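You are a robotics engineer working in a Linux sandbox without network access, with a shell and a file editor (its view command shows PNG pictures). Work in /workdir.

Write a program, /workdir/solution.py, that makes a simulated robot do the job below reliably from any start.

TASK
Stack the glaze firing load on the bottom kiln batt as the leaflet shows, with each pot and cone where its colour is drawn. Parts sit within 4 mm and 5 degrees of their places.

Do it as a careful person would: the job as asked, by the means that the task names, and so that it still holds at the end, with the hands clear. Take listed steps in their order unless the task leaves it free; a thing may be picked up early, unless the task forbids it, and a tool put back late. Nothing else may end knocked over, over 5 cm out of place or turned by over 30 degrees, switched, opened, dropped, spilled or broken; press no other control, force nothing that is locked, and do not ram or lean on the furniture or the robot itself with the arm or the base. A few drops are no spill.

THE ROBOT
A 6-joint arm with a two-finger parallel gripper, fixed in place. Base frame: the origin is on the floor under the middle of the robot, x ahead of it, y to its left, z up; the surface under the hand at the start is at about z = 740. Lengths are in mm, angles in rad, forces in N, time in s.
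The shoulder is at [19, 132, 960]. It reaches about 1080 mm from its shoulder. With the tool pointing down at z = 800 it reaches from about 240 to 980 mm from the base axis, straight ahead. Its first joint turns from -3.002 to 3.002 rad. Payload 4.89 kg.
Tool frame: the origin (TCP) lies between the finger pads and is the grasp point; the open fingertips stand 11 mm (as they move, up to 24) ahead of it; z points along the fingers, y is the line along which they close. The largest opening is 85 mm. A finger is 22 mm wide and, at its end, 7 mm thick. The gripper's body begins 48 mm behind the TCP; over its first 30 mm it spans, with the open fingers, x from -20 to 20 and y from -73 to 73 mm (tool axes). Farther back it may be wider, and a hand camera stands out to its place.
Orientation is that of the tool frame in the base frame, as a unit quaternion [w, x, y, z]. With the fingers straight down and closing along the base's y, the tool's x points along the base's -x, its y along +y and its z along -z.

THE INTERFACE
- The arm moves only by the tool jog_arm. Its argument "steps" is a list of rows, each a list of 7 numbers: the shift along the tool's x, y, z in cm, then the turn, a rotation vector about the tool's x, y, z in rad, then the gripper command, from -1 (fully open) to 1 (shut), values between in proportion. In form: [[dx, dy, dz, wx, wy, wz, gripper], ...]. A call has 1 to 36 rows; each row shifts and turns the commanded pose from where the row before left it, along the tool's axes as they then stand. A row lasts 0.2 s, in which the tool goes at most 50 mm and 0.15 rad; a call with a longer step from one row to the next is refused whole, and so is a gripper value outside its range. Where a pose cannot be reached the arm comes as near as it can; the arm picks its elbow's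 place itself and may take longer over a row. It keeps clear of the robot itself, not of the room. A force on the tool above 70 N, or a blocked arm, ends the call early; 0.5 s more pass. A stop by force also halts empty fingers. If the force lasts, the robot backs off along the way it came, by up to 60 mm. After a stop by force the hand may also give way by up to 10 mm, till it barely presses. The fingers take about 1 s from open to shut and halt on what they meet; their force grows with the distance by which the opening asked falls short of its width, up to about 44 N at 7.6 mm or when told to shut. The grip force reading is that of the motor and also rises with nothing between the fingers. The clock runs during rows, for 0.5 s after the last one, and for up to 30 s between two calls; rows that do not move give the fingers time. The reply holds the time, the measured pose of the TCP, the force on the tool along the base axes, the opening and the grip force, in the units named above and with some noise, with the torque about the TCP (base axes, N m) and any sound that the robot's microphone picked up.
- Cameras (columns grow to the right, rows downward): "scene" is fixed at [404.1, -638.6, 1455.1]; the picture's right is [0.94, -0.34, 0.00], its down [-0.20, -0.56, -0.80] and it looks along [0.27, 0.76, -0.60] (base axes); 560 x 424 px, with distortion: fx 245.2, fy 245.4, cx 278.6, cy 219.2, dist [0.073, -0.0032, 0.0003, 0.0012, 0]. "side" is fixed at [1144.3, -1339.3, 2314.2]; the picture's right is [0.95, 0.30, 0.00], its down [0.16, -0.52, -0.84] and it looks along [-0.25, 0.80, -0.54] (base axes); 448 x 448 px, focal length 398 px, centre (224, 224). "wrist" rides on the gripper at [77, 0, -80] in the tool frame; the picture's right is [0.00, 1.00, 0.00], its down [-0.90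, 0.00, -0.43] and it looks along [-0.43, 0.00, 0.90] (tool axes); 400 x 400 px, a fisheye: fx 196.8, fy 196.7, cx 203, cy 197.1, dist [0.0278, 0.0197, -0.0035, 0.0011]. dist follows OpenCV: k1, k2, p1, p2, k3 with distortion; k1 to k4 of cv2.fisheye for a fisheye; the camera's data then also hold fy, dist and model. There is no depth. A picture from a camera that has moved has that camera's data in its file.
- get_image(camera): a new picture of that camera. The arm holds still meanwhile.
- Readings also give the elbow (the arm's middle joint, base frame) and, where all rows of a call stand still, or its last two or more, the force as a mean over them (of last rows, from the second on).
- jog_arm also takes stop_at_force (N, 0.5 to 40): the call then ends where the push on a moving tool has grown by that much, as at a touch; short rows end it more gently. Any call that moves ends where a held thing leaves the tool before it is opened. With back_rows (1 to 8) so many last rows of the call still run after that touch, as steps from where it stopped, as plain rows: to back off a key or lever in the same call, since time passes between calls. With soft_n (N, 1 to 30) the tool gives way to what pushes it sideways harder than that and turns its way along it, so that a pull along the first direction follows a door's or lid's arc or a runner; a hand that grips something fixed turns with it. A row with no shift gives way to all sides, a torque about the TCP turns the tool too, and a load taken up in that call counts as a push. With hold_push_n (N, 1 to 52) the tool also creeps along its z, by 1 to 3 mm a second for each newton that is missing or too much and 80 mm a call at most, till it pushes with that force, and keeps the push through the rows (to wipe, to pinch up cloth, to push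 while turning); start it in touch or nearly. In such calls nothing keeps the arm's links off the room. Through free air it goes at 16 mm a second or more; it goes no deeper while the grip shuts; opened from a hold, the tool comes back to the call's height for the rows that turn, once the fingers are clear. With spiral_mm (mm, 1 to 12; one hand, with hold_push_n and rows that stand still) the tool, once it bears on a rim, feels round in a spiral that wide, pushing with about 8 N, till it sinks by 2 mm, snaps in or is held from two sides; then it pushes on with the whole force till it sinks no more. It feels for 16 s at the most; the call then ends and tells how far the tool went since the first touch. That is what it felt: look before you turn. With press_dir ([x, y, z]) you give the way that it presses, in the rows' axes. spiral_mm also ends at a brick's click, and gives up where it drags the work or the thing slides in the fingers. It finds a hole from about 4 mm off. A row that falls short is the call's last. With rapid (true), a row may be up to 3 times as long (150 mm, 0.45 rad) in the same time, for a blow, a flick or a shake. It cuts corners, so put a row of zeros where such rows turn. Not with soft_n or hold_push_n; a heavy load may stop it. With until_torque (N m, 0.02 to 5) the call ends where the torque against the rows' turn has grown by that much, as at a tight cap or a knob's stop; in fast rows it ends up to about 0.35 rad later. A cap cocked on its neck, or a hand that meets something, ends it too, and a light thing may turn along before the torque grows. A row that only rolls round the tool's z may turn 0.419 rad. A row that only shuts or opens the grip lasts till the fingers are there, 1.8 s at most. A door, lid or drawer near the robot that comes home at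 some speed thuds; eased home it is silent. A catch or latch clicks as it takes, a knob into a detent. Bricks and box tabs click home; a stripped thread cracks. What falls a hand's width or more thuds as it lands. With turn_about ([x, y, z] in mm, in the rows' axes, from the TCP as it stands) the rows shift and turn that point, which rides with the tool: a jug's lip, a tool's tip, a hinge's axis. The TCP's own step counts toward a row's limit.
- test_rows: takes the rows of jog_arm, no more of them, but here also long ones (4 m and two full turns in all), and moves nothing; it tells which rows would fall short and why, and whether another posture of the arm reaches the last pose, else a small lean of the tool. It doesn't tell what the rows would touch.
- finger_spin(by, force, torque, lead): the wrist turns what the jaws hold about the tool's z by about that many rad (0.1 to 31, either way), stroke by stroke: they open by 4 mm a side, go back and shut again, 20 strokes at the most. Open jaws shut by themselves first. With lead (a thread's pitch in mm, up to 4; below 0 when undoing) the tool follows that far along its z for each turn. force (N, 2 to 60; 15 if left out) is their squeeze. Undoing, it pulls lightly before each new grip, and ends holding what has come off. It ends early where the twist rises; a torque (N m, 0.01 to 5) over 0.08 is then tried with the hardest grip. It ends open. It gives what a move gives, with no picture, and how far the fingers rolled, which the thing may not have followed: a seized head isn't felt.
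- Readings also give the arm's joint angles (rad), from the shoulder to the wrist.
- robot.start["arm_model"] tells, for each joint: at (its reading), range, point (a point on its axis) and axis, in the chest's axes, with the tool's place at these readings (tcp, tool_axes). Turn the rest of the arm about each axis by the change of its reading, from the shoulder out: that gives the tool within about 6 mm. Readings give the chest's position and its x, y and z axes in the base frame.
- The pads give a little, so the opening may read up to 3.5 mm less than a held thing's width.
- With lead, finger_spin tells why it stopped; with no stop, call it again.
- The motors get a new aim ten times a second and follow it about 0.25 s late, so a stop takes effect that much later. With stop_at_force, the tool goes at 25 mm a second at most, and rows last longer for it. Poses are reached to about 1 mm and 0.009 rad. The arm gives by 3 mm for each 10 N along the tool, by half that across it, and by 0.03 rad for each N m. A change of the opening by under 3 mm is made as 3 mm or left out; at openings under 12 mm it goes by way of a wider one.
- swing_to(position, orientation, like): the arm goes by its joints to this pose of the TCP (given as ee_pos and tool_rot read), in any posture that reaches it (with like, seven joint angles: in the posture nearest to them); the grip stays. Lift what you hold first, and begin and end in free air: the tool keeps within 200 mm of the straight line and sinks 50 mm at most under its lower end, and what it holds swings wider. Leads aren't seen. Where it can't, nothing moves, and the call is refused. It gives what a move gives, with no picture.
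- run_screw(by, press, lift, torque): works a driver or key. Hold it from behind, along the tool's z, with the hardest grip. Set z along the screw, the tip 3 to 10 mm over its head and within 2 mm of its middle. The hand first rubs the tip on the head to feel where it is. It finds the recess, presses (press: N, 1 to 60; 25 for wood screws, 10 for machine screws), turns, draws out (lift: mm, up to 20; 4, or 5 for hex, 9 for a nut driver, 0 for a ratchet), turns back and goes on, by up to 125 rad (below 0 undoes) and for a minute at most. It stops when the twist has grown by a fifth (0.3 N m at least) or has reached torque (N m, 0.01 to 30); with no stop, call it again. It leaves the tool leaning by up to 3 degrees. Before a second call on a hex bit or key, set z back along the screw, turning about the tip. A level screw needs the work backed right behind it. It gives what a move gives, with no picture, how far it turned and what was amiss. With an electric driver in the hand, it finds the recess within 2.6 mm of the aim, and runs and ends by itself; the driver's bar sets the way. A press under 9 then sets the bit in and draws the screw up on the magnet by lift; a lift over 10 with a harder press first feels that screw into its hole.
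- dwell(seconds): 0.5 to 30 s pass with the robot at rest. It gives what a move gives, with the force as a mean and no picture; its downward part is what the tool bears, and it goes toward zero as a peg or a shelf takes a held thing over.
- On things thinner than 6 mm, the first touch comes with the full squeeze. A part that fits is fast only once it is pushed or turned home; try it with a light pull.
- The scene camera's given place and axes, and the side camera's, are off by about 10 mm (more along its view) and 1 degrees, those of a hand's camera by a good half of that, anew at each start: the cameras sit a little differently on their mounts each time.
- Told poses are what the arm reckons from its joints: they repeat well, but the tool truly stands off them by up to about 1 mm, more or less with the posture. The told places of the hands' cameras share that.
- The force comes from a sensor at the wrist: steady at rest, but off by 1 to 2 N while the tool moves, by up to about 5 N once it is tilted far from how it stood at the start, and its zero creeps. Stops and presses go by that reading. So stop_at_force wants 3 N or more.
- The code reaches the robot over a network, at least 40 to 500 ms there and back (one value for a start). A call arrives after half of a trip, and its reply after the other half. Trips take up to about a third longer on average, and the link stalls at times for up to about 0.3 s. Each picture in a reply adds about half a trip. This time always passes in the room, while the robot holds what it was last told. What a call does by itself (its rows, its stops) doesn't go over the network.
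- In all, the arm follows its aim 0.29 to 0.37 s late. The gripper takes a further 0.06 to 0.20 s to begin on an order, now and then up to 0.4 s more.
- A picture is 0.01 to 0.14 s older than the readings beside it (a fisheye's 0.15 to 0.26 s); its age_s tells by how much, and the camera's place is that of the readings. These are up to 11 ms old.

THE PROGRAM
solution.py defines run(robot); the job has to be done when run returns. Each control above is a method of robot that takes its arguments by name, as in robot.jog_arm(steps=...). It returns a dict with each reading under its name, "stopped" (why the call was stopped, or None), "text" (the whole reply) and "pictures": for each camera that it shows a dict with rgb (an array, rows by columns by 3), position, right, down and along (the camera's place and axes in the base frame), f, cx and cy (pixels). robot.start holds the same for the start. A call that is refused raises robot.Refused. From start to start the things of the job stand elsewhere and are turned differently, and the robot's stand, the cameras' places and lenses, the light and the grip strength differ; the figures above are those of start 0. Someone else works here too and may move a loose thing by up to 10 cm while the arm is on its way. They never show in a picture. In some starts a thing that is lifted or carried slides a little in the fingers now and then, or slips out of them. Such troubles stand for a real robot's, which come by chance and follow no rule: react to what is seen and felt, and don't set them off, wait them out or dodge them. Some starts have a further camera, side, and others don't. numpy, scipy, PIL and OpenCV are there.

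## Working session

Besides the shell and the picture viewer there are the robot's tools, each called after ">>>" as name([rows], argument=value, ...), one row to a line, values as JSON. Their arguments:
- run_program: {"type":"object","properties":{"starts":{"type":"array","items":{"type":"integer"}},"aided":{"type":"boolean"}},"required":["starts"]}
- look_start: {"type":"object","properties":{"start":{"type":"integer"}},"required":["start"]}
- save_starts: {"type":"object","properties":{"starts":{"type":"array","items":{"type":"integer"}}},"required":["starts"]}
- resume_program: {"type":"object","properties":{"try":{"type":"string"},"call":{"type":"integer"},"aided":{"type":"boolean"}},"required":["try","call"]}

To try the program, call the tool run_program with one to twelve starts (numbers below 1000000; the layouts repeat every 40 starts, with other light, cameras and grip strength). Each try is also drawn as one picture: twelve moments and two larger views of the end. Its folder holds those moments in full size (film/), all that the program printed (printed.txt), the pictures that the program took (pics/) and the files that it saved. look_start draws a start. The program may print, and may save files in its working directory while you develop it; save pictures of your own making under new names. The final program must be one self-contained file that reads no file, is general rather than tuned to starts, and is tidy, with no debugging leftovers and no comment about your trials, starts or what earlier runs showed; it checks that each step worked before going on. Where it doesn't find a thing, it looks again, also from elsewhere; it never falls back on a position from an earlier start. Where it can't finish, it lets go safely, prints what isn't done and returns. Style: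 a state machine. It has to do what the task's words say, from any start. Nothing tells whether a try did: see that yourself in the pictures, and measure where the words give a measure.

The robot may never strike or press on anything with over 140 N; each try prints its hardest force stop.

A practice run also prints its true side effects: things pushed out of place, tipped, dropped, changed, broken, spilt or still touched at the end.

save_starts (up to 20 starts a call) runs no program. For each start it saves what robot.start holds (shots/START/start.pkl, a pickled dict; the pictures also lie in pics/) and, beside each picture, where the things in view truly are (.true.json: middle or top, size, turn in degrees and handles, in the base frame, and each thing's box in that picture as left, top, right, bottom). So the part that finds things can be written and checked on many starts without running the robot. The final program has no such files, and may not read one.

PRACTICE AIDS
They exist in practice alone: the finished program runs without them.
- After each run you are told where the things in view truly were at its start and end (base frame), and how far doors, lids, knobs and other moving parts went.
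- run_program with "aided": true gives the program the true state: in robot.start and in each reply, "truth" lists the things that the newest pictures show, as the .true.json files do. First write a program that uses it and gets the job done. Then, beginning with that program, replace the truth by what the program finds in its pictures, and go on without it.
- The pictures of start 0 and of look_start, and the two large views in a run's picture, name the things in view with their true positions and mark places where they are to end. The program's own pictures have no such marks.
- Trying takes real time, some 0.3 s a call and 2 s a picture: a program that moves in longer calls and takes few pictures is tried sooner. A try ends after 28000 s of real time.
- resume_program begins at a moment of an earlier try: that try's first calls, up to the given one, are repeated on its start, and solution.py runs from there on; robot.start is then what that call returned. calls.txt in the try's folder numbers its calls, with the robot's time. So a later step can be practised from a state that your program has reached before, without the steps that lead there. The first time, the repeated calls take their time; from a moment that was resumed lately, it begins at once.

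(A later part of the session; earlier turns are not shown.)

```bash
cd /workdir; cat src/h_plan.py src/c_parts.py
```

```text
from g_search import *
# ---------------------------------------------------------------- keeping clear


@lru_cache(maxsize=None)
def hand_shape(opening):
    return Shape(hand_pieces(opening), spacing=5.0)


def arm_balls(q):
    """Centres and radii of balls that fill the arm, the gripper's body and the camera."""
    elbow, end, side, wrist, tool = arm_points(q)
    z, link = tool.R[:, 2], unit(wrist - end - WRIST_SIDE * side)
    rods = [(ARM_FOOT + UPPER_ARM_SIDE * side, elbow + UPPER_ARM_SIDE * side, (73, 73), 18),
            (elbow + 15 * side, elbow + 170 * side, (68, 68), 7),
            (elbow + FOREARM_SIDE * side, end + FOREARM_SIDE * side, (68, 48), 18),
            (end - 10 * side, end + WRIST_SIDE * side, (48, 48), 7),
            (end + WRIST_SIDE * side - 20 * link, wrist + 20 * link, (48, 48), 7),
            (wrist - 20 * z, tool.p - 110 * z, (48, 44), 8),
            (tool.to_world((80, 0, -92)), tool.to_world((45, 0, -130)), (29, 29), 3)]
    return (np.vstack([np.linspace(a, b, count) for a, b, _, count in rods]),
            np.concatenate([np.linspace(*radii, count) for _, _, radii, count in rods]))


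class Room:
    """The things to keep clear of."""

    def __init__(self, bodies):
        skins = [body.pose.to_world(body.shape.skin) for body in bodies]
        self.leaflets = [body for body in bodies if body.shape is LEAFLET]
        self.slabs = [body for body in bodies if body.shape.radius > 70 and body.shape is not LEAFLET]
        self.small = np.vstack([np.zeros((0, 3))] + [skin for skin, body in zip(skins, bodies) if body.shape.radius <= 70])
        self.tree = cKDTree(np.vstack([np.zeros((1, 3))] + skins))

    def arm_gap(self, q):
        centres, radii = arm_balls(q)
        distances = self.tree.query(centres, distance_upper_bound=125)[0]
        return float((np.minimum(distances, centres[:, 2] - TABLE_Z) - radii).min())

    def gaps(self, body):
        """A body's distance from small things, from the leaflet and from slabs or the table."""
        near = self.small[np.abs(self.small - body.centre).max(1) < body.shape.radius + 15]
        skin = body.pose.to_world(body.shape.skin)
        low = skin[skin[:, 2] < max([TABLE_Z] + [slab.top for slab in self.slabs]) + 25]
        return (body.gap(near).min(initial=40.0),
                min([40.0] + [leaflet.gap(skin).min() for leaflet in self.leaflets]),
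                min([skin[:, 2].min() - TABLE_Z] + [slab.gap(low).min(initial=40.0) for slab in self.slabs]))

    def tightness(self, tool, opening, reach=0.0):
        """A cost for having the hand there: infinite if that is out of reach or touches something."""
        q = joints_for(tool)
        if q is None:
            return np.inf
        arm = self.arm_gap(q)
        if arm < 3:
            return np.inf
        small, leaflet, slab = self.gaps(Body(hand_shape(round(opening)), tool.shifted(reach * tool.R[:, 2])))
        if small < 2 or leaflet < 5 or slab < 1:
            return np.inf
        return (2.0 * np.exp(-(small - 2) / 4) + 2.0 * np.exp(-(min(arm, leaflet) - 3) / 7) + 0.3 * np.exp(-slab)
                + 2.0 * np.exp(-(q[2] - JOINT_LOW[2]) / 0.15) + 0.5 * np.exp(-(JOINT_HIGH[5] - abs(q[5])) / 0.1))

    def column(self, tool, grip, opening):
        """The cost of coming straight down to a pose with open fingers, which reach farther as they shut."""
        cost, reach = 0.0, fingertip(grip.width) - fingertip(opening)
        for rise in (0, 18, 45, 80):
            cost = max(cost, self.tightness(tool.shifted(rise * UP), opening, reach))
            if cost == np.inf:
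                break
        return cost


# ---------------------------------------------------------------- choosing a grip

EVERY_WAY = np.radians(np.arange(0, 360, 15))
LEANS = np.radians([0, 8, 16, 24, 32, 40, 50, 60, 75, 90, 105, 120, 135, 150, 180])
SLANTS = np.radians([(0, 0)] + [(sign * skew, sign * cant) for sign in (1, -1) for skew, cant in (
    (15, 0), (28, 0), (38, 0), (48, 0), (0, 9), (0, 16), (15, 12), (-15, 12), (48, 6), (-48, 6), (53, 6), (-53, 6))])
TIPS, RELEASE = "tips", 12.0

# For each kind: headings of the hand, the width, and ways to set the pads, as
# (place along the hand's heading, height on the part, depth from the fingertips or TIPS, cost).
GRIPS = {
    SETTERS: (EVERY_WAY, 51.0, [(0, 2.0, TIPS, 0.0), (0, 4.5, TIPS, 0.8)]),
    POTS: (EVERY_WAY, 46.0, [(0, 39, 12, 0.0), (0, 39, 6, 0.5)]),
    PROPS: (EVERY_WAY, 26.0, [(0, 48, 14, 0.0), (0, 48, 5, 0.3), (0, 57, 8, 0.6), (0, 34, 5, 0.8)]),
    SHELVES: (np.radians([90, 270]), 31.5, [(0, -5.0, TIPS, 0.0), (0, 1.5, TIPS, 1.0)]),
    HOLDERS: (np.radians([0, 180]), 28.0, [(0, 2.0, TIPS, 0.0), (0, 6.0, TIPS, 1.0)]
              + [(place, 2.0, TIPS, abs(place) / 20) for place in (-44, -32, -18, 18, 32, 44)]),
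    CONES: (np.radians([0, 60, 120, 180, 240, 300]), 13.5, [(0, 15.0, TIPS, 0.0), (0, 19.0, TIPS, 1.0)]),
}


class Grip:
    """A way to hold a part: hold is the part's pose in the tool frame.

    For more reach the fingers may come at an angle to the part, and turn it as they shut: skewed about the
    upright, or canted about the part's long axis.
    """

    def __init__(self, kind, yaw, lean, way, skew, cant):
        _, self.width, ways = GRIPS[kind]
        place, height, depth, self.cost = ways[way]
        self.slant = abs(skew) + 3 * abs(cant)
        self.opening = min(85.0, (self.width + 22 * abs(np.sin(skew))) / np.cos(skew) + 20 * abs(cant) + RELEASE + 2)
        self.cost += 1.2 * min(abs(lean), 1.0) ** 1.5 + (1.0 + 3 * self.slant if self.slant else 0.0)
        self.sort = (way, lean) if kind.period == ROUND else (way, lean, yaw)
        R, tip = tool_rotation(yaw, lean), fingertip(self.width)
        spot = place * heading(yaw) + height * UP
        if kind is CONES:
            spot += 2.25 * np.cos(3 * yaw) * heading(yaw - np.pi / 2)
        if depth is TIPS:
            pad = R @ (-7 * np.clip(lean / 0.45, -1, 1), 0, tip - 4)
            pad[2] = min((R @ (x, 0, tip))[2] for x in (-11, 11))
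        else:
            pad = R @ (0, 0, tip - depth)
        self.hold = Pose(R, spot - pad).inv()
        low_edge = spot * [1, 0, 0] - [0, np.sign(cant) * self.width / 2, 0]
        self.approach = Pose(R, spot - pad).turned((cant, 0, 0), low_edge).turned((0, 0, skew), spot)


@lru_cache(maxsize=None)
def grips_for(kind):
    yaws, _, ways = GRIPS[kind]
    leans = [sign * lean for lean in LEANS for sign in ((1, -1) if 0 < lean < np.pi else (1,))
             if lean < (0.3 if kind is SHELVES else 0.9 if ways[0][2] is TIPS else 4.0)]
    return [Grip(kind, yaw, lean, way, *slant) for yaw in yaws for lean in leans for way in range(len(ways))
            for slant in (SLANTS if kind is HOLDERS else SLANTS[:1])]


def equivalents(kind, pose):
    """The poses in which a part of this kind would look the same."""
    turns = EVERY_WAY if kind.period == ROUND else np.arange(0, 2 * np.pi - 0.1, kind.period)
    return [pose @ flat_pose(0, 0, 0, turn) for turn in turns]


def levelled(part):
    """The part's pose; a round one is spun till its y axis lies level."""
    if part.kind.period != ROUND or part.pose.tilt < 0.05:
        return part.pose
    up = part.pose.R[2]
    return part.pose @ flat_pose(0, 0, 0, np.arctan2(up[1], up[0]))


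def handy(tool):
    """Whether the fingers point downward and close about level."""
    return tool.R[2, 2] < -0.4 and abs(tool.R[2, 1]) < 0.42


def best_setting(kind, goal, grip, room, hold=None, roll=None):
    """The cheapest tool pose that puts a part in this grip at the goal, as (cost, tool)."""
    best = (np.inf, None)
    tools = [pose @ (hold or grip.hold).inv() for pose in equivalents(kind, goal)]
    joints = [joints_for(tool) if handy(tool) else None for tool in tools]
    options = [(0.15 * abs(q[5] - (roll or 0.0)), tool) for q, tool in zip(joints, tools) if q is not None]
    for cost, tool in sorted(options, key=lambda option: option[0]):
        if cost + 0.1 < best[0]:
            best = min(best, (cost + room.column(tool, grip, grip.width + RELEASE), tool), key=lambda option: option[0])
    return best


def plan_move(part, goal, others, shunned=()):
    """The cheapest grip that both takes the part and sets it at the goal, as (cost, grip, tool at the part)."""
    here = Room(others if part.kind is SHELVES else [*others, part])
    there, pose = Room(others), levelled(part)
    options, settings, best = [], {}, (np.inf, None, None)
    for grip in grips_for(part.kind):
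        tool = pose @ grip.approach
        if handy(tool) and joints_for(tool) is not None:
            options.append((grip.cost + 3 * abs(tool.R[2, 1]) + 1.5 * sum(grip is old for old in shunned), grip, tool))
    for cost, grip, tool in sorted(options, key=lambda option: option[0]):
        if cost + min(settings.values(), default=0.0) * 0.8 + 0.15 > best[0]:
            break
        if cost + settings.get(grip.sort, 0.0) < best[0]:
            cost += here.column(tool, grip, grip.opening)
            if grip.slant and cost < best[0] and min(there.gaps(Body(part.shape, (tool @ grip.hold).shifted(3 * UP)))) < 1:
                continue
            if cost < best[0]:
                if grip.sort not in settings:
                    settings[grip.sort] = best_setting(part.kind, goal, grip, there)[0]
                best = min(best, (cost + settings[grip.sort], grip, tool), key=lambda option: option[0])
    return best


# ---------------------------------------------------------------- routes and places to look from

CRUISING_Z = BOARD_Z + 80.0


def straight(a, b):
    distance, angle = apart(a, b)
    count = int(max(distance / 20, angle / 0.08)) + 1
    return [between(a, b, (index + 1) / count) for index in range(count)]


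def swing(a, b):
    """The poses on the way from a to b when all joints turn evenly."""
    first, last = joints_for(a, 0.12), joints_for(b, 0.12)
    count = int(max(apart(a, b)[0] / 18, np.abs(last - first).max() / 0.08)) + 1
    return [arm_points(q)[4] for q in np.linspace(first, last, count + 1)[1:-1]] + [b]


def raised(tool, height):
    """The pose lifted to a height, and drawn in if that is needed to reach it."""
    inward = unit((ARM_FOOT - tool.p) * [1, 1, 0])
    for back in range(0, 260, 20):
        pose = tool.shifted(max(0.0, height - tool.p[2]) * UP + back * inward)
        if joints_for(pose, 0.12) is not None:
            return pose
    return None


def find_route(start, goal, room, opening, load=None):
    """A clear way, as low as may be: straight up, round by the joints and straight down. None if there is none."""

    def gaps(tool):
        q = joints_for(tool, 0.12)
        if q is None:
            return np.full(4, -np.inf)
        around = room.gaps(Body(hand_shape(round(opening)), tool))
        if load:
            around = np.minimum(around, room.gaps(Body(load[0], tool @ load[1])))
        return np.array([room.arm_gap(q), *around])

    needed = np.minimum([8, 15, 15, 15], np.minimum(gaps(start), gaps(goal)) - 1.5)
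    hanging = max(tool.p[2] - Body(load[0], tool @ load[1]).bottom for tool in (start, goal)) if load else 24.0
    for lift in (0, 30, 60, 100, 160, 240, 330):
        height = max(min(start.p[2], goal.p[2]), CRUISING_Z + hanging) + lift
        up, over = raised(start, height), raised(goal, height)
        if up is not None and over is not None:
            path = straight(start, up) + swing(up, over) + straight(over, goal)
            if all(np.all(gaps(pose) >= needed) for pose in path):
                return path
    return None


def find_vantage(arm, point, distance, bodies, seen_from=(), facing=None):
    """A pose that shows a point, from another side than the given eyes did. None if there is none."""
    room, mount, out = Room(bodies), arm.camera.mount, np.arctan2(*(point - ARM_FOOT)[1::-1])
    screens = [body for body in bodies if body.gap(point) > 8]
    options = []
    for yaw in EVERY_WAY:
        for lean, towards in ((0, 0), (0.3, out), (0.55, out), (0.35, yaw)):
            R = tool_rotation(yaw, lean, towards)
            for back, farther in ((0, 0), (0, 70), (70, 0), (140, 0), (0, 160)):
                eye = point - R @ mount.R[:, 2] * (distance + farther) - back * heading(out)
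                tool = Pose(R, eye - R @ mount.p)
                q = joints_for(tool) if min(eye[2], tool.p[2]) > 865 else None
                if q is not None:
                    cost = 0.6 * lean + (back + farther) / 90 + np.abs(q - arm.joints) @ [0.5, 0.3, 0.3, 0.2, 0.3, 0.2]
                    cost += sum(2.5 * np.exp(-(angle_between(eye - point, old - point) / 0.5) ** 2) for old in seen_from)
                    cost += 0 if facing is None else 4 * angle_between(eye - point, facing) ** 2
                    options.append((cost, tool, eye))
    best = (np.inf, None)
    for cost, tool, eye in sorted(options, key=lambda option: option[0]):
        if cost > best[0]:
            break
        if not Body(hand_shape(85), tool).hides(point[None], eye, 12)[0]:
            cost += 2 * room.tightness(tool, 85) + 3 * any(body.hides(point[None], eye)[0] for body in screens)
            best = min(best, (cost, tool), key=lambda option: option[0])
    return best[1]
from b_shape import *
# ---------------------------------------------------------------- the parts
# Each part's frame lies in the middle of its underside; y points to the back of the drawings.

BOARD_Z = TABLE_Z + 9.0
BATT_THICK, SHELF_THICK, HOLDER_THICK = 12.0, 8.0, 16.0
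PROP_HEIGHT, SETTER_FLOOR, HOLDER_FLOOR = 65.5, 5.0, 4.0
SETTER_SPOTS = [(-60.0, 32.0), (0.0, -36.0), (60.0, 32.0)]
STUD_SPOTS = [(0.0, 58.0), (-88.0, -58.0), (88.0, -58.0)]
SHELF_POT_SPOTS = [(-66.0, 36.0), (66.0, 36.0)]
FINGER_HOLES = [(-27.0, 0.0), (27.0, 0.0)]
HOLDER_SPOT = (0.0, -48.0)
CONE_SPOTS = [(-36.0, 0.0), (0.0, 0.0), (36.0, 0.0)]

BOARD = Shape([box(-124, 124, -159, 159, 0, BOARD_Z - TABLE_Z)], spacing=10.0)
BATTENS = Shape([box(x - 5, x + 5, -70, 70, -20, 0) for x in (-70, 70)], spacing=4.0)
RACK = Shape([box(-76, 76, -14, 14, 0, 11)], spacing=4.0)
BATT = Shape([box(-110, 110, -80, 80, 0, BATT_THICK)],
             [(ring(30.75, BATT_THICK, spot, 48), PRINT, FLAT) for spot in SETTER_SPOTS], 5.0)
SHELF = Shape([box(-105, 105, -75, 75, 0, SHELF_THICK)],
              [(ring(20.75, SHELF_THICK, spot), PRINT, FLAT) for spot in SHELF_POT_SPOTS]
              + [(rectangle(-55.7, 55.7, -65.7, -30.3, SHELF_THICK), PRINT, FLAT)]
              + [(ring(15.5, SHELF_THICK, spot), CREASE, FLAT) for spot in FINGER_HOLES]
              + [(ring(6.5, SHELF_THICK, spot, 20), CREASE, FLAT) for spot in STUD_SPOTS], 4.0)
SETTER = Shape([turned((25.4, 0), (25.6, 10.8))],
               [(ring(21.4, 10.3), CREASE, NEAR_SIDE), (ring(19.55, 6.8), PRINT, INNER_WALL)])
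POT = Shape([turned((15.4, 0), (21.5, 35.5)), turned((23, 34), (23, 43.3))], [(ring(20, 44.2), CREASE, FLAT)])
PROP = Shape([turned((13, 0), (13, PROP_HEIGHT)), turned((5.5, PROP_HEIGHT - 1), (5.4, 70.5), (3.8, 73), count=18)],
             [(ring(7, 0, count=18), CREASE, FLAT)])
HOLDER = Shape([box(-52, 52, -14, 14, 0, HOLDER_THICK)],
               [(ring(9.7, HOLDER_THICK, spot, 24), CREASE, FLAT) for spot in CONE_SPOTS])
CONE = Shape([turned((9.1, 0), (9.1, 26), (3.8, 58), count=3, phase=-np.pi / 2)], spacing=2.0)

# The leaflet's frame lies in the middle of its lower edge, with y up the page and z out of it.
LEAFLET_SLOPE = np.radians(60.0)
LEAFLET = Shape([box(-210, 210, 0, 302, -2, 0),
                 [(x, y, z) for x in (-208, 208) for y, z in ((3, -3), (200, -3), (72, -130))],
                 [(x, y, z) for x in (-210, 210) for y, z in ((0, -3), (2, -2), (97, -170), (99, -169))]],
                [(rectangle(x0, x1, y0, y1, 0), PRINT, FLAT) for x0, x1, y0, y1 in (
                    (-201, 201, 8.3, 270.5), (-201, 201, 95.5, 183.5), (-100.5, 100.5, 95.5, 270.5),
                    (0, 201, 8.3, 270.5))], 8.0)


class Rest:
    """A way for a part to lie.

    The headings differ in bulk and are searched for; the turns, added to them, only show in the edges.
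    """

    def __init__(self, shape, turn, headings, turns):
        self.R, self.middle = rot(turn), shape.middle
        self.lift = -(shape.corners @ self.R[2]).min()
        self.headings, self.turns = headings, turns

    def pose(self, yaw, floor=0.0):
        """The part's pose with its middle over the origin."""
        R = rot_z(yaw) @ self.R
        return Pose(R, [*(-R @ self.middle)[:2], floor + self.lift])


class Kind:
    """A sort of part: its shape, the ways it may lie (the proper one first) and its symmetry about z."""

    def __init__(self, name, shape, period, rests):
        self.name, self.shape, self.period = name, shape, period
        self.rests = [Rest(shape, *rest) for rest in rests]


ONE_WAY, BOTH_WAYS, HALF_TURN, FULL_TURN = [0.0], [0.0, np.pi], np.arange(12) * np.pi / 12, np.arange(36) * np.pi / 18
UPRIGHT, ON_SIDE, OVERTURNED, ROUND = (0, 0, 0), (np.pi / 2, 0, 0), (np.pi, 0, 0), 0.0
BOARDS = Kind("board", BOARD, np.pi, [(UPRIGHT, FULL_TURN[:18], ONE_WAY)])
BATTS = Kind("batt", BATT, 2 * np.pi, [(UPRIGHT, FULL_TURN[:18], BOTH_WAYS)])
SHELVES = Kind("shelf", SHELF, 2 * np.pi, [(UPRIGHT, FULL_TURN[:18], BOTH_WAYS)])
SETTERS = Kind("setter", SETTER, ROUND, [(UPRIGHT, ONE_WAY, ONE_WAY), (OVERTURNED, ONE_WAY, ONE_WAY)])
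POTS = Kind("pot", POT, ROUND, [(UPRIGHT, ONE_WAY, ONE_WAY), ((1.35, 0, 0), ONE_WAY, FULL_TURN[::6]),
                                (OVERTURNED, ONE_WAY, ONE_WAY)])
PROPS = Kind("prop", PROP, ROUND, [(UPRIGHT, ONE_WAY, ONE_WAY), (ON_SIDE, HALF_TURN, BOTH_WAYS)])
HOLDERS = Kind("holder", HOLDER, np.pi, [(UPRIGHT, HALF_TURN, ONE_WAY), (ON_SIDE, HALF_TURN, BOTH_WAYS),
                                         (OVERTURNED, HALF_TURN, ONE_WAY)])
CONES = Kind("cone", CONE, 2 * np.pi / 3, [(UPRIGHT, ONE_WAY, HALF_TURN[:8:2]),
                                           ((-np.pi / 2, 0, 0), HALF_TURN, BOTH_WAYS)])
```

```bash
cd /workdir; cat src/g_search.py
```

```text
from f_fit import *
# ---------------------------------------------------------------- searching for parts

LOOSE = np.array([15, 15, 5, 0.15, 0.15, 0.4])
PLATE = np.array([30, 30, 2, 1e-4, 1e-4, 0.5])
FIRM, SLID = np.array([1.2, 0.5, 0.15, 0.01, 0.01, 0.02]), np.array([2.5, 0.5, 2.5, 0.02, 0.1, 0.03])
SWINGS = np.radians([0, 8, -8, 17, -17, 28, -28])
SLIDES = [(0, down) for down in range(-4, 25, 4)] + [(ahead, down) for ahead in (-12, -6, 6, 12) for down in (0, 7)]
SHELF_REST_Z = BOARD_Z + 20.0
FOUND, SURE = 0.26, 0.45
TILE = 72.0


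class Part(Body):
    """A body of a known kind and colour."""

    def __init__(self, kind, colour, pose, give=LOOSE):
        super().__init__(kind.shape, pose, give, colour)
        self.kind, self.held, self.views = kind, False, []

    @property
    def sunk(self):
        """A standing cone's foot is out of sight in its hole."""
        return 12.0 if self.kind is CONES and self.pose.tilt < 0.5 and not self.held else -np.inf

    @property
    def score(self):
        return self.support * self.match

    @property
    def rank(self):
        """The score, with a lead for parts that stand as they should."""
        return self.score * (1.0 if self.pose.tilt < 0.7 else 0.7)

    def copy(self, pose=None, give=None):
        twin = copy.copy(self)
        twin.pose, twin.give = pose or self.pose, self.give if give is None else give
        return twin


def unhidden(view, colour, known):
    """1 where the picture can tell about this colour: not on the hand, the leaflet or things of that colour."""
    screens = [body for body in known if body.colour == colour or body.shape is LEAFLET]
    key = tuple(body.pose for body in screens)
    if view.maps.get("screens") != key:
        view.maps["screens"], view.maps["unhidden"] = key, view.clear * (1 - view.covered(screens))
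    return view.maps["unhidden"]


class Volume:
    """A grid of points over a level frame, which tells where all views agree on a colour."""

    def __init__(self, views, frame, size, step, heights):
        self.views, self.frame, self.step, self.heights = views, frame, step, np.asarray(heights, float)
        self.xs, self.ys = (np.arange(-half, half + 1, step) for half in np.array(size) / 2)
        x, y = np.meshgrid(self.xs, self.ys)
        plan = frame.to_world(np.dstack([x, y, np.full(x.shape, -frame.p[2])]))
        self.pixels = [np.vstack([view.pixels(plan + z * UP).round().astype(np.int16) for z in heights]) for view in views]
        self.weights = [(400 / np.linalg.norm(plan + np.mean(heights) * UP - view.place.p, axis=2)).astype(np.float32) ** 2
                        for view in views]

    def agreement(self, colour, known=()):
        votes, voters, layout = 0.0, 0.25, (len(self.heights), len(self.ys), len(self.xs))
        for view, pixels, weight in zip(self.views, self.pixels, self.weights):
            say = weight * sample(unhidden(view, colour, known), pixels).reshape(layout)
            votes, voters = votes + say * view.likeness(colour, pixels).reshape(layout), voters + say
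        return votes / voters

    def tiles(self, colour, known):
        """The middles of the square tiles in which some of the colour shows."""
        patches = cv2.blur(self.agreement(colour, known).max(0), (4, 4)) > 0.6
        rows, columns = np.nonzero(patches)
        cells = np.unique(np.column_stack([self.xs[columns], self.ys[rows]]) // TILE, axis=0)
        return [self.frame @ flat_pose(*(cell + 0.5) * TILE, 0) for cell in cells]

    def lookup(self, agreement, points):
        """The agreement at points of the room."""
        x, y, _ = np.moveaxis(self.frame.to_local(points), -1, 0)
        level = np.interp(points[..., 2], self.heights, np.arange(len(self.heights)))
        return ndimage.map_coordinates(agreement, [level, (y - self.ys[0]) / self.step, (x - self.xs[0]) / self.step],
                                       order=1)

    def response(self, agreement, shape, pose):
        """For each place, how much better the colour is agreed on inside the shape than around it."""
        half = int(shape.radius / self.step) + 3
        x, y = np.meshgrid(*[self.step * np.arange(-half, half + 1)] * 2)
        heights = pose.to_world(shape.corners)[:, 2]
        inside = around = count = 0.0
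        for level, z in zip(agreement, self.heights):
            if heights.min() < z < heights.max():
                gap = shape.gap(pose.to_local(np.dstack([x, y, np.full(x.shape, z)])))
                core = (gap < 0).astype(np.float32)
                rim = cv2.dilate(core, np.ones((7, 7))) - cv2.dilate(core, np.ones((3, 3)))
                if core.any():
                    kernel = core - rim * core.sum() / rim.sum()
                    inside, count = inside + cv2.filter2D(level, -1, kernel, borderType=cv2.BORDER_CONSTANT), count + core.sum()
        return inside / count if count else np.zeros_like(agreement[0])

    def guesses(self, kind, colour, known, floors, count):
        """Likely poses for parts of a kind, as (strength, pose), the likeliest first."""
        agreement, found = self.agreement(colour, known), []
        for rest in kind.rests:
            poses = [rest.pose(yaw, floor) for floor in floors for yaw in rest.headings]
            responses = np.array([self.response(agreement, kind.shape, pose) for pose in poses])
            best = responses.max(0)
            for _ in range(count):
                row, column = np.unravel_index(best.argmax(), best.shape)
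                if best[row, column] < 0.15:
                    break
                spot = self.frame @ flat_pose(self.xs[column], self.ys[row], -self.frame.p[2])
                pose = poses[responses[:, row, column].argmax()]
                found.append((float(best[row, column]), [spot @ flat_pose(0, 0, 0, turn) @ pose for turn in rest.turns]))
                cv2.circle(best, (int(column), int(row)), int(max(22.0, 0.6 * kind.shape.radius) / self.step), 0, -1)
        return sorted(found, key=lambda guess: -guess[0])


def nearest_views(views, point, count, known=()):
    """The views that show the point from closest by."""
    screens = [body for body in known if body.shape is LEAFLET]
    showing = [view for view in views if view.shows(view.pixels(point))[0]
               and not any(screen.hides(point[None], view.place.p)[0] for screen in screens)]
    return sorted(showing, key=lambda view: np.linalg.norm(view.place.p - point))[:count]


def colour_inside(body, views, others=()):
    """How much the visible points of a body look like its colour. A white flank takes the colour of its floor."""
    points, inside = body.shape.roof(body.pose.R[2]) if body.colour == "white" else body.shape.inner, []
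    points = body.pose.to_world(points[points[:, 2] > body.sunk])
    for view in views:
        pixels = view.pixels(points)
        keep = view.shows(pixels)
        for other in in_the_way(others, body, view.place.p):
            keep &= ~other.hides(points, view.place.p)
        inside.extend(view.likeness(body.colour, pixels[None])[0][keep])
    return inside


def colour_match(body, views, others=()):
    """How much of the body has its colour, less how much of its surroundings has."""
    inside, outside = colour_inside(body, views, others), []
    for view in views:
        _, pixels, normals, kinds = visible_contour(body, view, in_the_way(others, body, view.place.p))
        around = (pixels + 3.5 * normals)[None, kinds == OUTLINE]
        if around.size:
            usable = sample(unhidden(view, body.colour, others), around) > 0
            outside.extend(view.likeness(body.colour, around)[usable])
    return float(np.mean(inside) - sum(outside) / (len(outside) + 20)) if len(inside) > 10 else 0.0


def refine(part, views, others=(), rough_give=None, rough=(7, 5, 3), axes=np.eye(3)):
    """A copy of the part, fitted by its edges and rated. With a rough give it is first fitted by its colour."""
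    fitted = part.copy(give=rough_give)
    if rough_give is not None:
        fit([fitted], views, rough, by_colour=True, others=others, axes=axes)
    fitted.give = part.give
    fit([fitted], views, (3.5, 2.5, 1.5, 1.5), others=others, axes=axes)
    fitted.match = colour_match(fitted, views, others)
    return fitted


def settle(part, views, others=()):
    """The best of several fits that begin a few millimetres round the part's pose; near ones are preferred."""
    tries = [refine(part, views, others), refine(part, views, others, part.give, (5, 3))]
    tries += [refine(part.copy(part.pose.shifted(shift)), views, others) for shift in ring(3.0, 0, count=5)]
    return max(tries, key=lambda one: one.support * np.exp(-(np.linalg.norm(one.centre - part.centre) / 12) ** 2))


def polish(part, views, others=()):
    """The best of several fits for a part that may also be tilted."""
    tries = [refine(part, views, others, give) for give in (None, LEVEL, LOOSE)]
    start = max(tries[:2], key=lambda one: one.score)
    for lean in 0.25 * np.array([(1, 0, 0), (-1, 0, 0), (0, 1, 0), (0, -1, 0)]):
        tries.append(refine(part.copy(start.pose.turned(lean, start.centre)), views, others))
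    return max(tries, key=lambda one: one.score)


def find_in_hand(part, view, hold):
    """The held part as the view shows it: where it was gripped, unless it has plainly slid or swung."""
    tool = view.tool
    firm = part.copy(tool @ hold, FIRM)
    pads, across, tries = tool.to_world((0, 0, fingertip(view.opening) - 9)), tool.R[:, 1], []
    for swing in SWINGS:
        for ahead, down in SLIDES:
            slide = ahead * np.cross(across, UP) - down * UP
            tries.append(part.copy(firm.pose.turned(swing * across, pads).shifted(slide), SLID))
            fit(tries[-1:], [view], (5, 3, 2, 1.5, 1.5), axes=tool.R)
    fit([firm], [view], (3, 2, 1.5, 1.5), axes=tool.R)

    def gain(one):
        """How many more edge points it explains, less a toll for the slide and the swing."""
        slide = (one.pose.to_world(firm.pose.to_local(pads)) - pads) / [4, 4, 12]
        toll = 4 + 0.05 * one.seen + slide @ slide + (apart(one.pose, firm.pose)[1] / 0.25) ** 2
        return one.support * one.seen - firm.support * max(firm.seen, one.seen) - toll if one.support > 0.35 else -1

    slid = max(tries, key=gain)
    return slid if gain(slid) > 0 else firm


def overlap(a, b):
    """Whether two bodies claim much of the same space."""
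    return np.linalg.norm(a.centre - b.centre) < a.shape.radius + b.shape.radius and max(
        (a.gap(b.pose.to_world(b.shape.inner)) < 0).mean(), (b.gap(a.pose.to_world(a.shape.inner)) < 0).mean()) > 0.15


def outline_guesses(views, tiles, kind, known, count):
    """Likely poses by edges alone, for a part that doesn't stand out in colour. The tiles lie on their floors."""
    steps = np.arange(1.5 - TILE / 2, TILE / 2, 3.0)
    shifts = np.array([(x, y, 0) for x in steps for y in steps])
    grains, found = {}, []
    for view in views:
        explained = view.covered([body for body in known if body.shape not in (BATT, SHELF)], 3)
        for plate in (body for body in known if body.shape in (BATT, SHELF)):
            for column, row in visible_contour(plate, view)[1]:
                cv2.circle(explained, (round(column), round(row)), 3, 1, -1)
        grains[view] = view.grain * (view.clear * (1 - explained))[..., None]
    for tile in tiles:
        near = nearest_views(views, tile.p + 20 * UP, 4, known)
        for rest in kind.rests:
            for yaw in rest.headings:
                body, scores = Body(kind.shape, tile @ rest.pose(yaw)), np.zeros(len(shifts))
                for view in near:
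                    points, _, normals, _ = (a[::3] for a in visible_contour(body, view))
                    if len(points):
                        pixels = view.pixels(body.pose.to_world(points) + (shifts @ tile.R.T)[:, None])
                        x, y = normals.T
                        scores += (sample(grains[view], pixels) * np.c_[x * x - y * y, 2 * x * y]).sum(2).mean(1)
                spot = tile @ Pose(p=shifts[scores.argmax()])
                found.append((scores.max() / (len(near) + 1), [spot @ rest.pose(yaw + turn) for turn in rest.turns]))
    chosen = []
    for strength, poses in sorted(found, key=lambda guess: -guess[0])[:40]:
        if all(np.linalg.norm(poses[0].p - other[0].p) > 14 for _, other in chosen):
            chosen.append((strength, poses))
    return chosen[:count]


def fit_guesses(guesses, kind, colour, views, known):
    """A fitted and rated part for each guess that is worth it."""
    parts = []
    for strength, poses in guesses:
        if strength > 0.4 * guesses[0][0]:
            tries = [Part(kind, colour, pose) for pose in poses]
            near = nearest_views(views, tries[0].centre, 5, known)
            best = max((refine(one, near, known, give) for one in tries for give in (LEVEL, None)), key=lambda one: one.score)
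            if best.score > 0.2 and not any(overlap(best, other) and best.rank < 0.5 * other.rank for other in parts):
                best = max(best, polish(best, near, known), key=lambda one: one.score)
            best.views = near
            parts.append(best)
    return parts


def find_plates(views, camera):
    """The batt and the shelf, or None. They also calibrate the camera."""
    volume = Volume(views, flat_pose(500, 100, 0), (1200, 2000), 8, [TABLE_Z + 6, SHELF_REST_Z + 4])
    pairs = [(strength + other_strength, batt[0], shelf[0])
             for strength, batt in volume.guesses(BATTS, "white", [], [TABLE_Z], 3)
             for other_strength, shelf in volume.guesses(SHELVES, "white", [], [SHELF_REST_Z], 3)
             if np.linalg.norm(batt[0].p - shelf[0].p) > 140]
    for _, batt, shelf in sorted(pairs, key=lambda pair: -pair[0]):
        plates = [Part(BATTS, "white", batt, LEVEL), Part(SHELVES, "white", shelf, PLATE)]
        fit(plates, views, (10, 8, 6), by_colour=True, camera=camera)
        fit(plates, views, (5, 4, 3, 2), camera=camera)
        for shifts in (ring(10.0, 0, count=6), []):
            for plate in plates:
                reseat(plate, views, shifts)
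            fit(plates, views, (4, 3, 2, 1.5, 1.5), camera=camera)
        if min(plate.support for plate in plates) > 0.38:
            return plates
        camera.correct(np.zeros(6))
    return None


def reseat(plate, views, shifts=()):
    """Put a plate where it fits best: either way round, and from its own or a shifted start."""
    tries = [plate.copy(plate.pose.shifted(shift) @ flat_pose(0, 0, 0, turn)) for shift in [0.0, *shifts] for turn in BOTH_WAYS]
    for one in tries:
        fit([one], views, (4, 3, 2, 1.5) if len(shifts) else (2, 1.5))
    plate.pose = max(tries, key=lambda one: one.support).pose


def colour_cast(plates, views):
    """How the light tints what is white."""
    colours = [np.zeros((0, 3))]
    for plate in plates:
        for view in nearest_views(views, plate.centre, 5):
            pixels = view.pixels(plate.pose.to_world(plate.shape.roof(UP)))
            colours.append(sample(view.smooth, pixels[None])[0][view.shows(pixels)])
    colours = np.vstack(colours)
    colours = colours[colours.max(1) < 250]
    return np.median(tints(colours), 1) - PLATE_TINT if len(colours) > 60 else np.zeros(2)


def find_leaflet(views, plates):
    """The leaflet that faces the batt, or None."""
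    batt = plates[0].pose
    volume = Volume(views, flat_pose(*batt.p[:2], 0), (1400, 1400), 10, np.arange(745, 1040, 20))
    agreement = volume.agreement("white", plates)
    across, up = np.linspace(-195, 195, 5), np.linspace(15, 290, 5)
    page = [(x, y, 0) for x in across for y in up]
    beside = ([(x, y, 0) for x in (-226, 226) for y in up] + [(x, 320, 0) for x in across]
              + [(x, -8, 14) for x in np.repeat(across, 2)])
    weights = np.repeat([1 / len(page), -1 / len(beside)], [len(page), len(beside)])
    slope = Pose(rot((LEAFLET_SLOPE, 0, 0)), (0, 0, TABLE_Z + 3.5))
    offsets = np.array([(x, y, 0) for x in range(-360, 361, 15) for y in range(75, 480, 15)], float)
    guesses = []
    for yaw in np.radians(np.arange(0, 360, 5)):
        facing = flat_pose(*batt.p[:2], 0, yaw)
        scores = volume.lookup(agreement, facing.to_world(offsets[:, None] + slope.to_world(page + beside))) @ weights
        guesses.append((scores.max(), facing @ slope.shifted(offsets[scores.argmax()])))
    leaflets = [Body(LEAFLET, pose, LEVEL, "white") for _, pose in sorted(guesses, key=lambda guess: -guess[0])[:3]]
    for leaflet in leaflets:
        fit([leaflet], views, (14, 10, 7, 5, 3), by_colour=True)
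        fit([leaflet], views, (4, 3, 2, 1.5))
    best = max(leaflets, key=lambda leaflet: leaflet.support)
    return best if best.support > 0.25 else None


def find_boards(views, frame, size, known):
    """The wooden boards that the parts are laid out on."""
    boards = []
    for _, (pose,) in Volume(views, frame, size, 6, [BOARD_Z - 1]).guesses(BOARDS, "board", [], [TABLE_Z], 3):
        board = Body(BOARD, pose, LEVEL, "board")
        fit([board], views, (12, 8, 5), by_colour=True, others=known)
        fit([board], views, (4, 3, 2), others=known)
        if board.support > 0.3 and not any(overlap(board, other) for other in boards):
            boards.append(board)
    return boards


# ---------------------------------------------------------------- reading the leaflet

POT_COLOURS = ["blue", "yellow", "teal", "pink", "green"]

# Where the page shows the pots on the setters (step 3), and the pots and cones of the finished load.
DRAWN_LOWER_POTS = [(34.5, 238.5), (47.2, 223.0), (73.0, 233.0)]
DRAWN_UPPER_POTS = [(-120.5, 78.5), (-75.5, 70.5)]
DRAWN_CONES = [(-117.5, 61.0), (-104.8, 59.5), (-93.1, 58.5)]


def drawn_colours(view, leaflet, spots, half_width):
    """The colour that a view shows at each spot of the page."""
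    patch = np.array([(x, y, 0) for x in np.linspace(-half_width, half_width, 5) for y in np.linspace(-3, 3, 7)])
    pixels = view.pixels(leaflet.pose.to_world(np.array([(*spot, 0) for spot in spots])[:, None] + patch))
    if not sample(view.clear, pixels).all():
        return None
    return np.median(sample(view.rgb, pixels), axis=1)


def name_pots(colours, cast):
    """The names of the five pots' colours, or None if they aren't plain."""
    drawn = np.column_stack(tints(colours)) - cast - NEUTRAL
    known = np.array([COLOURS[name][:2] for name in POT_COLOURS]) - NEUTRAL
    agreement = unit(drawn) @ unit(known).T
    best = agreement.argmax(1)
    plain = len(set(best)) == 5 and agreement.max(1).min() > 0.8 and np.linalg.norm(drawn, axis=1).min() > 0.12
    return [POT_COLOURS[index] for index in best] if plain else None


def name_cones(colours):
    """The names of the three cones' colours, or None if they aren't plain."""
    redness, brightness = tints(colours)[0], colours.mean(1)
    *others, red = np.argsort(redness)
    grey, white = sorted(others, key=lambda index: brightness[index])
    if redness[red] - redness[others].max() < 0.15 or brightness[white] < 1.25 * brightness[grey]:
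        return None
    return [{red: "red", white: "white", grey: "grey"}[index] for index in range(3)]
```

```bash
cd /workdir; cat src/a_geo.py src/b_shape.py; 
```

```text
import copy
from enum import Enum
from functools import lru_cache

import cv2
import numpy as np
from scipy import ndimage
from scipy.spatial import ConvexHull, cKDTree
from scipy.spatial.transform import Rotation

# ---------------------------------------------------------------- geometry

UP = np.array([0.0, 0.0, 1.0])
TABLE_Z = 740.0


def unit(v):
    v = np.asarray(v, float)
    return v / (np.linalg.norm(v, axis=-1, keepdims=True) + 1e-12)


def rot(vector):
    return Rotation.from_rotvec(np.asarray(vector, float)).as_matrix()


def rotvec(R):
    return Rotation.from_matrix(R).as_rotvec()


def rot_z(angle):
    c, s = np.cos(angle), np.sin(angle)
    return np.array([[c, -s, 0.0], [s, c, 0.0], [0.0, 0.0, 1.0]])


def heading(angle):
    return np.array([np.cos(angle), np.sin(angle), 0.0])


def angle_between(a, b):
    return float(np.arccos(np.clip(unit(a) @ unit(b), -1, 1)))


def wrap(angle, period=2 * np.pi):
    return (angle + period / 2) % period - period / 2


class Pose:
    """A rigid frame: rotation R and origin p."""

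    def __init__(self, R=None, p=(0, 0, 0)):
        self.R = np.eye(3) if R is None else np.asarray(R, float)
        self.p = np.asarray(p, float)

    def __matmul__(self, other):
        return Pose(self.R @ other.R, self.R @ other.p + self.p)

    def inv(self):
        return Pose(self.R.T, -self.R.T @ self.p)

    def to_world(self, points):
        return np.asarray(points, float) @ self.R.T + self.p

    def to_local(self, points):
        return (np.asarray(points, float) - self.p) @ self.R

    def shifted(self, shift):
        return Pose(self.R, self.p + shift)

    def turned(self, vector, pivot):
        """Turned by a rotation vector about a point."""
        return Pose(rot(vector), pivot) @ self.shifted(-pivot)

    def nudged(self, twist):
        """Shifted by twist[:3] and turned by twist[3:], both in its own axes."""
        return Pose(self.R @ rot(twist[3:]), self.p + self.R @ twist[:3])

    @property
    def yaw(self):
        return float(np.arctan2(self.R[1, 0], self.R[0, 0]))

    @property
    def tilt(self):
        return angle_between(self.R[:, 2], UP)


def between(a, b, share):
    return Pose(a.R @ rot(share * rotvec(a.R.T @ b.R)), a.p + share * (b.p - a.p))


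def apart(a, b):
    """The distance and the angle between two poses."""
    return float(np.linalg.norm(a.p - b.p)), float(np.arccos(np.clip((np.trace(a.R.T @ b.R) - 1) / 2, -1, 1)))


def flat_pose(x, y, z, yaw=0.0):
    return Pose(rot_z(yaw), (x, y, z))


def tool_rotation(yaw, lean=0.0, lean_yaw=None):
    """Fingers down with the camera looking towards yaw; they lean towards lean_yaw."""
    towards = heading(yaw if lean_yaw is None else lean_yaw)
    return rot(np.cross(towards, UP) * lean) @ rot_z(yaw) @ np.diag([-1.0, 1.0, -1.0])


# ---------------------------------------------------------------- the arm

ARM_FOOT = np.array([60.0, 0.0, 960.0])
UPPER_ARM, FOREARM, WRIST_LINK, WRIST_TO_TCP = 425.0, 392.0, 100.0, 242.1
UPPER_ARM_SIDE, FOREARM_SIDE, WRIST_SIDE = 138.0, 7.0, 134.0
JOINT_LOW = np.array([-2.9, -1.6, 0.22, -1.1, 0.3, -2.98])
JOINT_HIGH = np.array([2.9, 1.9, 2.7, 4.7, 2.84, 2.98])


def joints_for(tool, leeway=0.0):
    """The six joint angles for a tool pose (elbow up), or None if out of reach."""
    z = tool.R[:, 2]
    wrist = tool.p - WRIST_TO_TCP * z - ARM_FOOT
    span = np.hypot(wrist[0], wrist[1])
    if span < WRIST_SIDE + 60:
        return None
    base = np.arctan2(wrist[1], wrist[0]) - np.arcsin(WRIST_SIDE / span)
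    out, side = heading(base), heading(base + np.pi / 2)
    link = unit(np.cross(z, side))
    end = wrist - WRIST_LINK * link
    r, h = end @ out, end[2]
    cos_bend = (r * r + h * h - UPPER_ARM ** 2 - FOREARM ** 2) / (2 * UPPER_ARM * FOREARM)
    if abs(cos_bend) > 1:
        return None
    bend = np.arccos(cos_bend)
    lift = np.arctan2(r, h) - np.arctan2(FOREARM * np.sin(bend), UPPER_ARM + FOREARM * cos_bend)
    pitch = lift + bend + np.arctan2(link[2], link @ out)
    across = np.cross(link, z)
    roll = np.arctan2(np.cross(across, tool.R[:, 1]) @ z, across @ tool.R[:, 1])
    q = np.array([base, lift, bend, wrap(pitch - 1.8) + 1.8, angle_between(side, z), roll])
    return q if np.all(q > JOINT_LOW - leeway) and np.all(q < JOINT_HIGH + leeway) else None


def arm_points(q):
    """Elbow and forearm's end in the arm's plane, its normal, the wrist's centre and the tool."""
    out, side = heading(q[0]), heading(q[0] + np.pi / 2)
    elbow = ARM_FOOT + UPPER_ARM * (np.sin(q[1]) * out + np.cos(q[1]) * UP)
    end = elbow + FOREARM * (np.sin(q[1] + q[2]) * out + np.cos(q[1] + q[2]) * UP)
    rise = q[3] - q[1] - q[2]
    link = np.cos(rise) * out + np.sin(rise) * UP
    wrist = end + WRIST_SIDE * side + WRIST_LINK * link
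    z = np.cos(q[4]) * side + np.sin(q[4]) * np.cross(side, link)
    across = np.cross(link, z)
    y = np.cos(q[5]) * across + np.sin(q[5]) * np.cross(z, across)
    tool = Pose(np.column_stack([np.cross(y, z), y, z]), wrist + WRIST_TO_TCP * z)
    return elbow, end, side, wrist, tool
from a_geo import *
# ---------------------------------------------------------------- shapes

OUTLINE, CREASE, PRINT = 0, 1, 2

# Which way a mark faces, as (outward from its middle, away from the top or bottom face that it lies in).
FLAT, INNER_WALL, NEAR_SIDE = (0, 1), (-1, -0.15), (1, 0.2)


def ring(radius, z, centre=(0.0, 0.0), count=36, phase=0.0):
    a = phase + 2 * np.pi * np.arange(count) / count
    return np.column_stack([centre[0] + radius * np.cos(a), centre[1] + radius * np.sin(a), np.full(count, z)])


def rectangle(x0, x1, y0, y1, z):
    return np.array([[x0, y0, z], [x1, y0, z], [x1, y1, z], [x0, y1, z]], float)


def box(x0, x1, y0, y1, z0, z1):
    return np.vstack([rectangle(x0, x1, y0, y1, z0), rectangle(x0, x1, y0, y1, z1)])


def turned(*profile, **options):
    """The corners of a turned body, from its (radius, height) profile."""
    return np.vstack([ring(radius, z, **options) for radius, z in profile])


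def along(a, b, spacing):
    count = max(1, int(round(np.linalg.norm(b - a) / spacing)))
    return a + (b - a) * ((np.arange(count) + 0.5) / count)[:, None]


class Shape:
    """A union of convex pieces, with marks: closed flat lines that are printed or cut on it."""

    def __init__(self, pieces, marks=(), spacing=3.0):
        self.pieces = [np.asarray(piece, float) for piece in pieces]
        self.corners = np.vstack(self.pieces)
        self.middle = (self.corners.min(0) + self.corners.max(0)) / 2
        self.radius = np.linalg.norm(self.corners - self.middle, axis=1).max()
        self.planes, rows, skin = [], [], []
        random = np.random.default_rng(0)

        def add(a, b, normal_a, normal_b, kind):
            rows.extend([*point, *unit(b - a), *normal_a, *normal_b, kind] for point in along(a, b, spacing))

        for piece in self.pieces:
            hull = ConvexHull(piece)
            normals = hull.equations[:, :3]
            self.planes.append(np.unique(hull.equations.round(4), axis=0))
            triangles = piece[hull.simplices]
            areas = np.linalg.norm(np.cross(*np.diff(triangles, axis=1).swapaxes(0, 1)), axis=1)
            chosen = random.choice(len(areas), int(hull.area / (1.5 * spacing) ** 2), p=areas / areas.sum())
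            skin.append((random.dirichlet([1, 1, 1], len(chosen))[..., None] * triangles[chosen]).sum(1))
            for i, neighbours in enumerate(hull.neighbors):
                for j in neighbours[neighbours > i]:
                    fold = angle_between(normals[i], normals[j])
                    if fold > 0.01:
                        a, b = piece[np.intersect1d(hull.simplices[i], hull.simplices[j])]
                        add(a, b, normals[i], normals[j], CREASE if fold > 0.9 else OUTLINE)
        folds = len(rows)
        for line, kind, (outward, upward) in marks:
            for a, b in zip(line, np.roll(line, -1, 0)):
                face = UP if a[2] > self.middle[2] else -UP
                add(a, b, unit(outward * unit(np.cross(b - a, UP)) + upward * face), face, kind)
        rows, self.folds = np.array(rows), np.arange(len(rows)) < folds
        self.points, self.tangents = rows[:, :3], rows[:, 3:6]
        self.normals_a, self.normals_b, self.kinds = rows[:, 6:9], rows[:, 9:12], rows[:, 12].astype(int)
        self.frame = np.vstack([self.corners, self.points[self.kinds == CREASE]])
        self.skin = np.vstack([self.frame, *skin])
        scatter = random.uniform(self.corners.min(0), self.corners.max(0), (600, 3))
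        self.inner = scatter[self.gap(scatter) < -1.0][:80]

    def gap(self, points):
        """About how far points lie outside the shape (negative inside)."""
        return np.min([(points @ planes[:, :3].T + planes[:, 3]).max(-1) for planes in self.planes], axis=0)

    def roof(self, up):
        """The inner points, raised to just under the surface."""
        points = self.inner[:, None] + np.arange(0, 2 * self.radius, 2.0)[:, None] * up
        return points[np.arange(len(points)), (self.gap(points) < 0).cumsum(1).argmax(1)]

    def hides(self, points, eye, swell=-0.3):
        """Whether the shape stands between the points and the eye."""
        hidden = np.zeros(len(points), bool)
        for planes in self.planes:
            start = points @ planes[:, :3].T + planes[:, 3] - swell
            slope = (eye - points) @ planes[:, :3].T + 1e-9
            t = -start / slope
            hidden |= np.where(slope < 0, t, 0).max(1, initial=0) < np.where(slope > 0, t, 1).min(1, initial=1)
        return hidden

    def contour(self, eye):
        """The edge points seen from the eye, their tangents, outward directions and kinds."""
        sight = eye - self.points
        front_a, front_b = (self.normals_a * sight).sum(1) > 0, (self.normals_b * sight).sum(1) > 0
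        outline = (front_a != front_b) & self.folds
        keep = np.nonzero(outline | (front_a & front_b & (self.kinds != OUTLINE)))[0]
        if len(self.planes) > 1:
            keep = keep[~self.hides(self.points[keep], eye)]
        return (self.points[keep], self.tangents[keep], (self.normals_a + self.normals_b)[keep],
                np.where(outline[keep], OUTLINE, self.kinds[keep]))


class Body:
    """A shape at a pose, with how far a fit may move it and how well the last fit went."""

    sunk = -np.inf

    def __init__(self, shape, pose, give=None, colour=None):
        self.shape, self.pose, self.give, self.colour = shape, pose, give, colour
        self.support = self.match = 0.0
        self.seen = 0

    @property
    def centre(self):
        return self.pose.to_world(self.shape.middle)

    @property
    def bottom(self):
        return self.pose.p[2] + (self.shape.corners @ self.pose.R[2]).min()

    @property
    def top(self):
        return self.pose.p[2] + (self.shape.corners @ self.pose.R[2]).max()

    def gap(self, points):
        return self.shape.gap(self.pose.to_local(points))

    def beside(self, point):
        """How far a point lies outside the footprint of a level slab (negative inside)."""
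        return (np.abs(self.pose.to_local(point)) - self.shape.corners.max(0))[:2].max()

    def hides(self, points, eye, swell=-0.3):
        return self.shape.hides(self.pose.to_local(points), self.pose.to_local(eye), swell)
```

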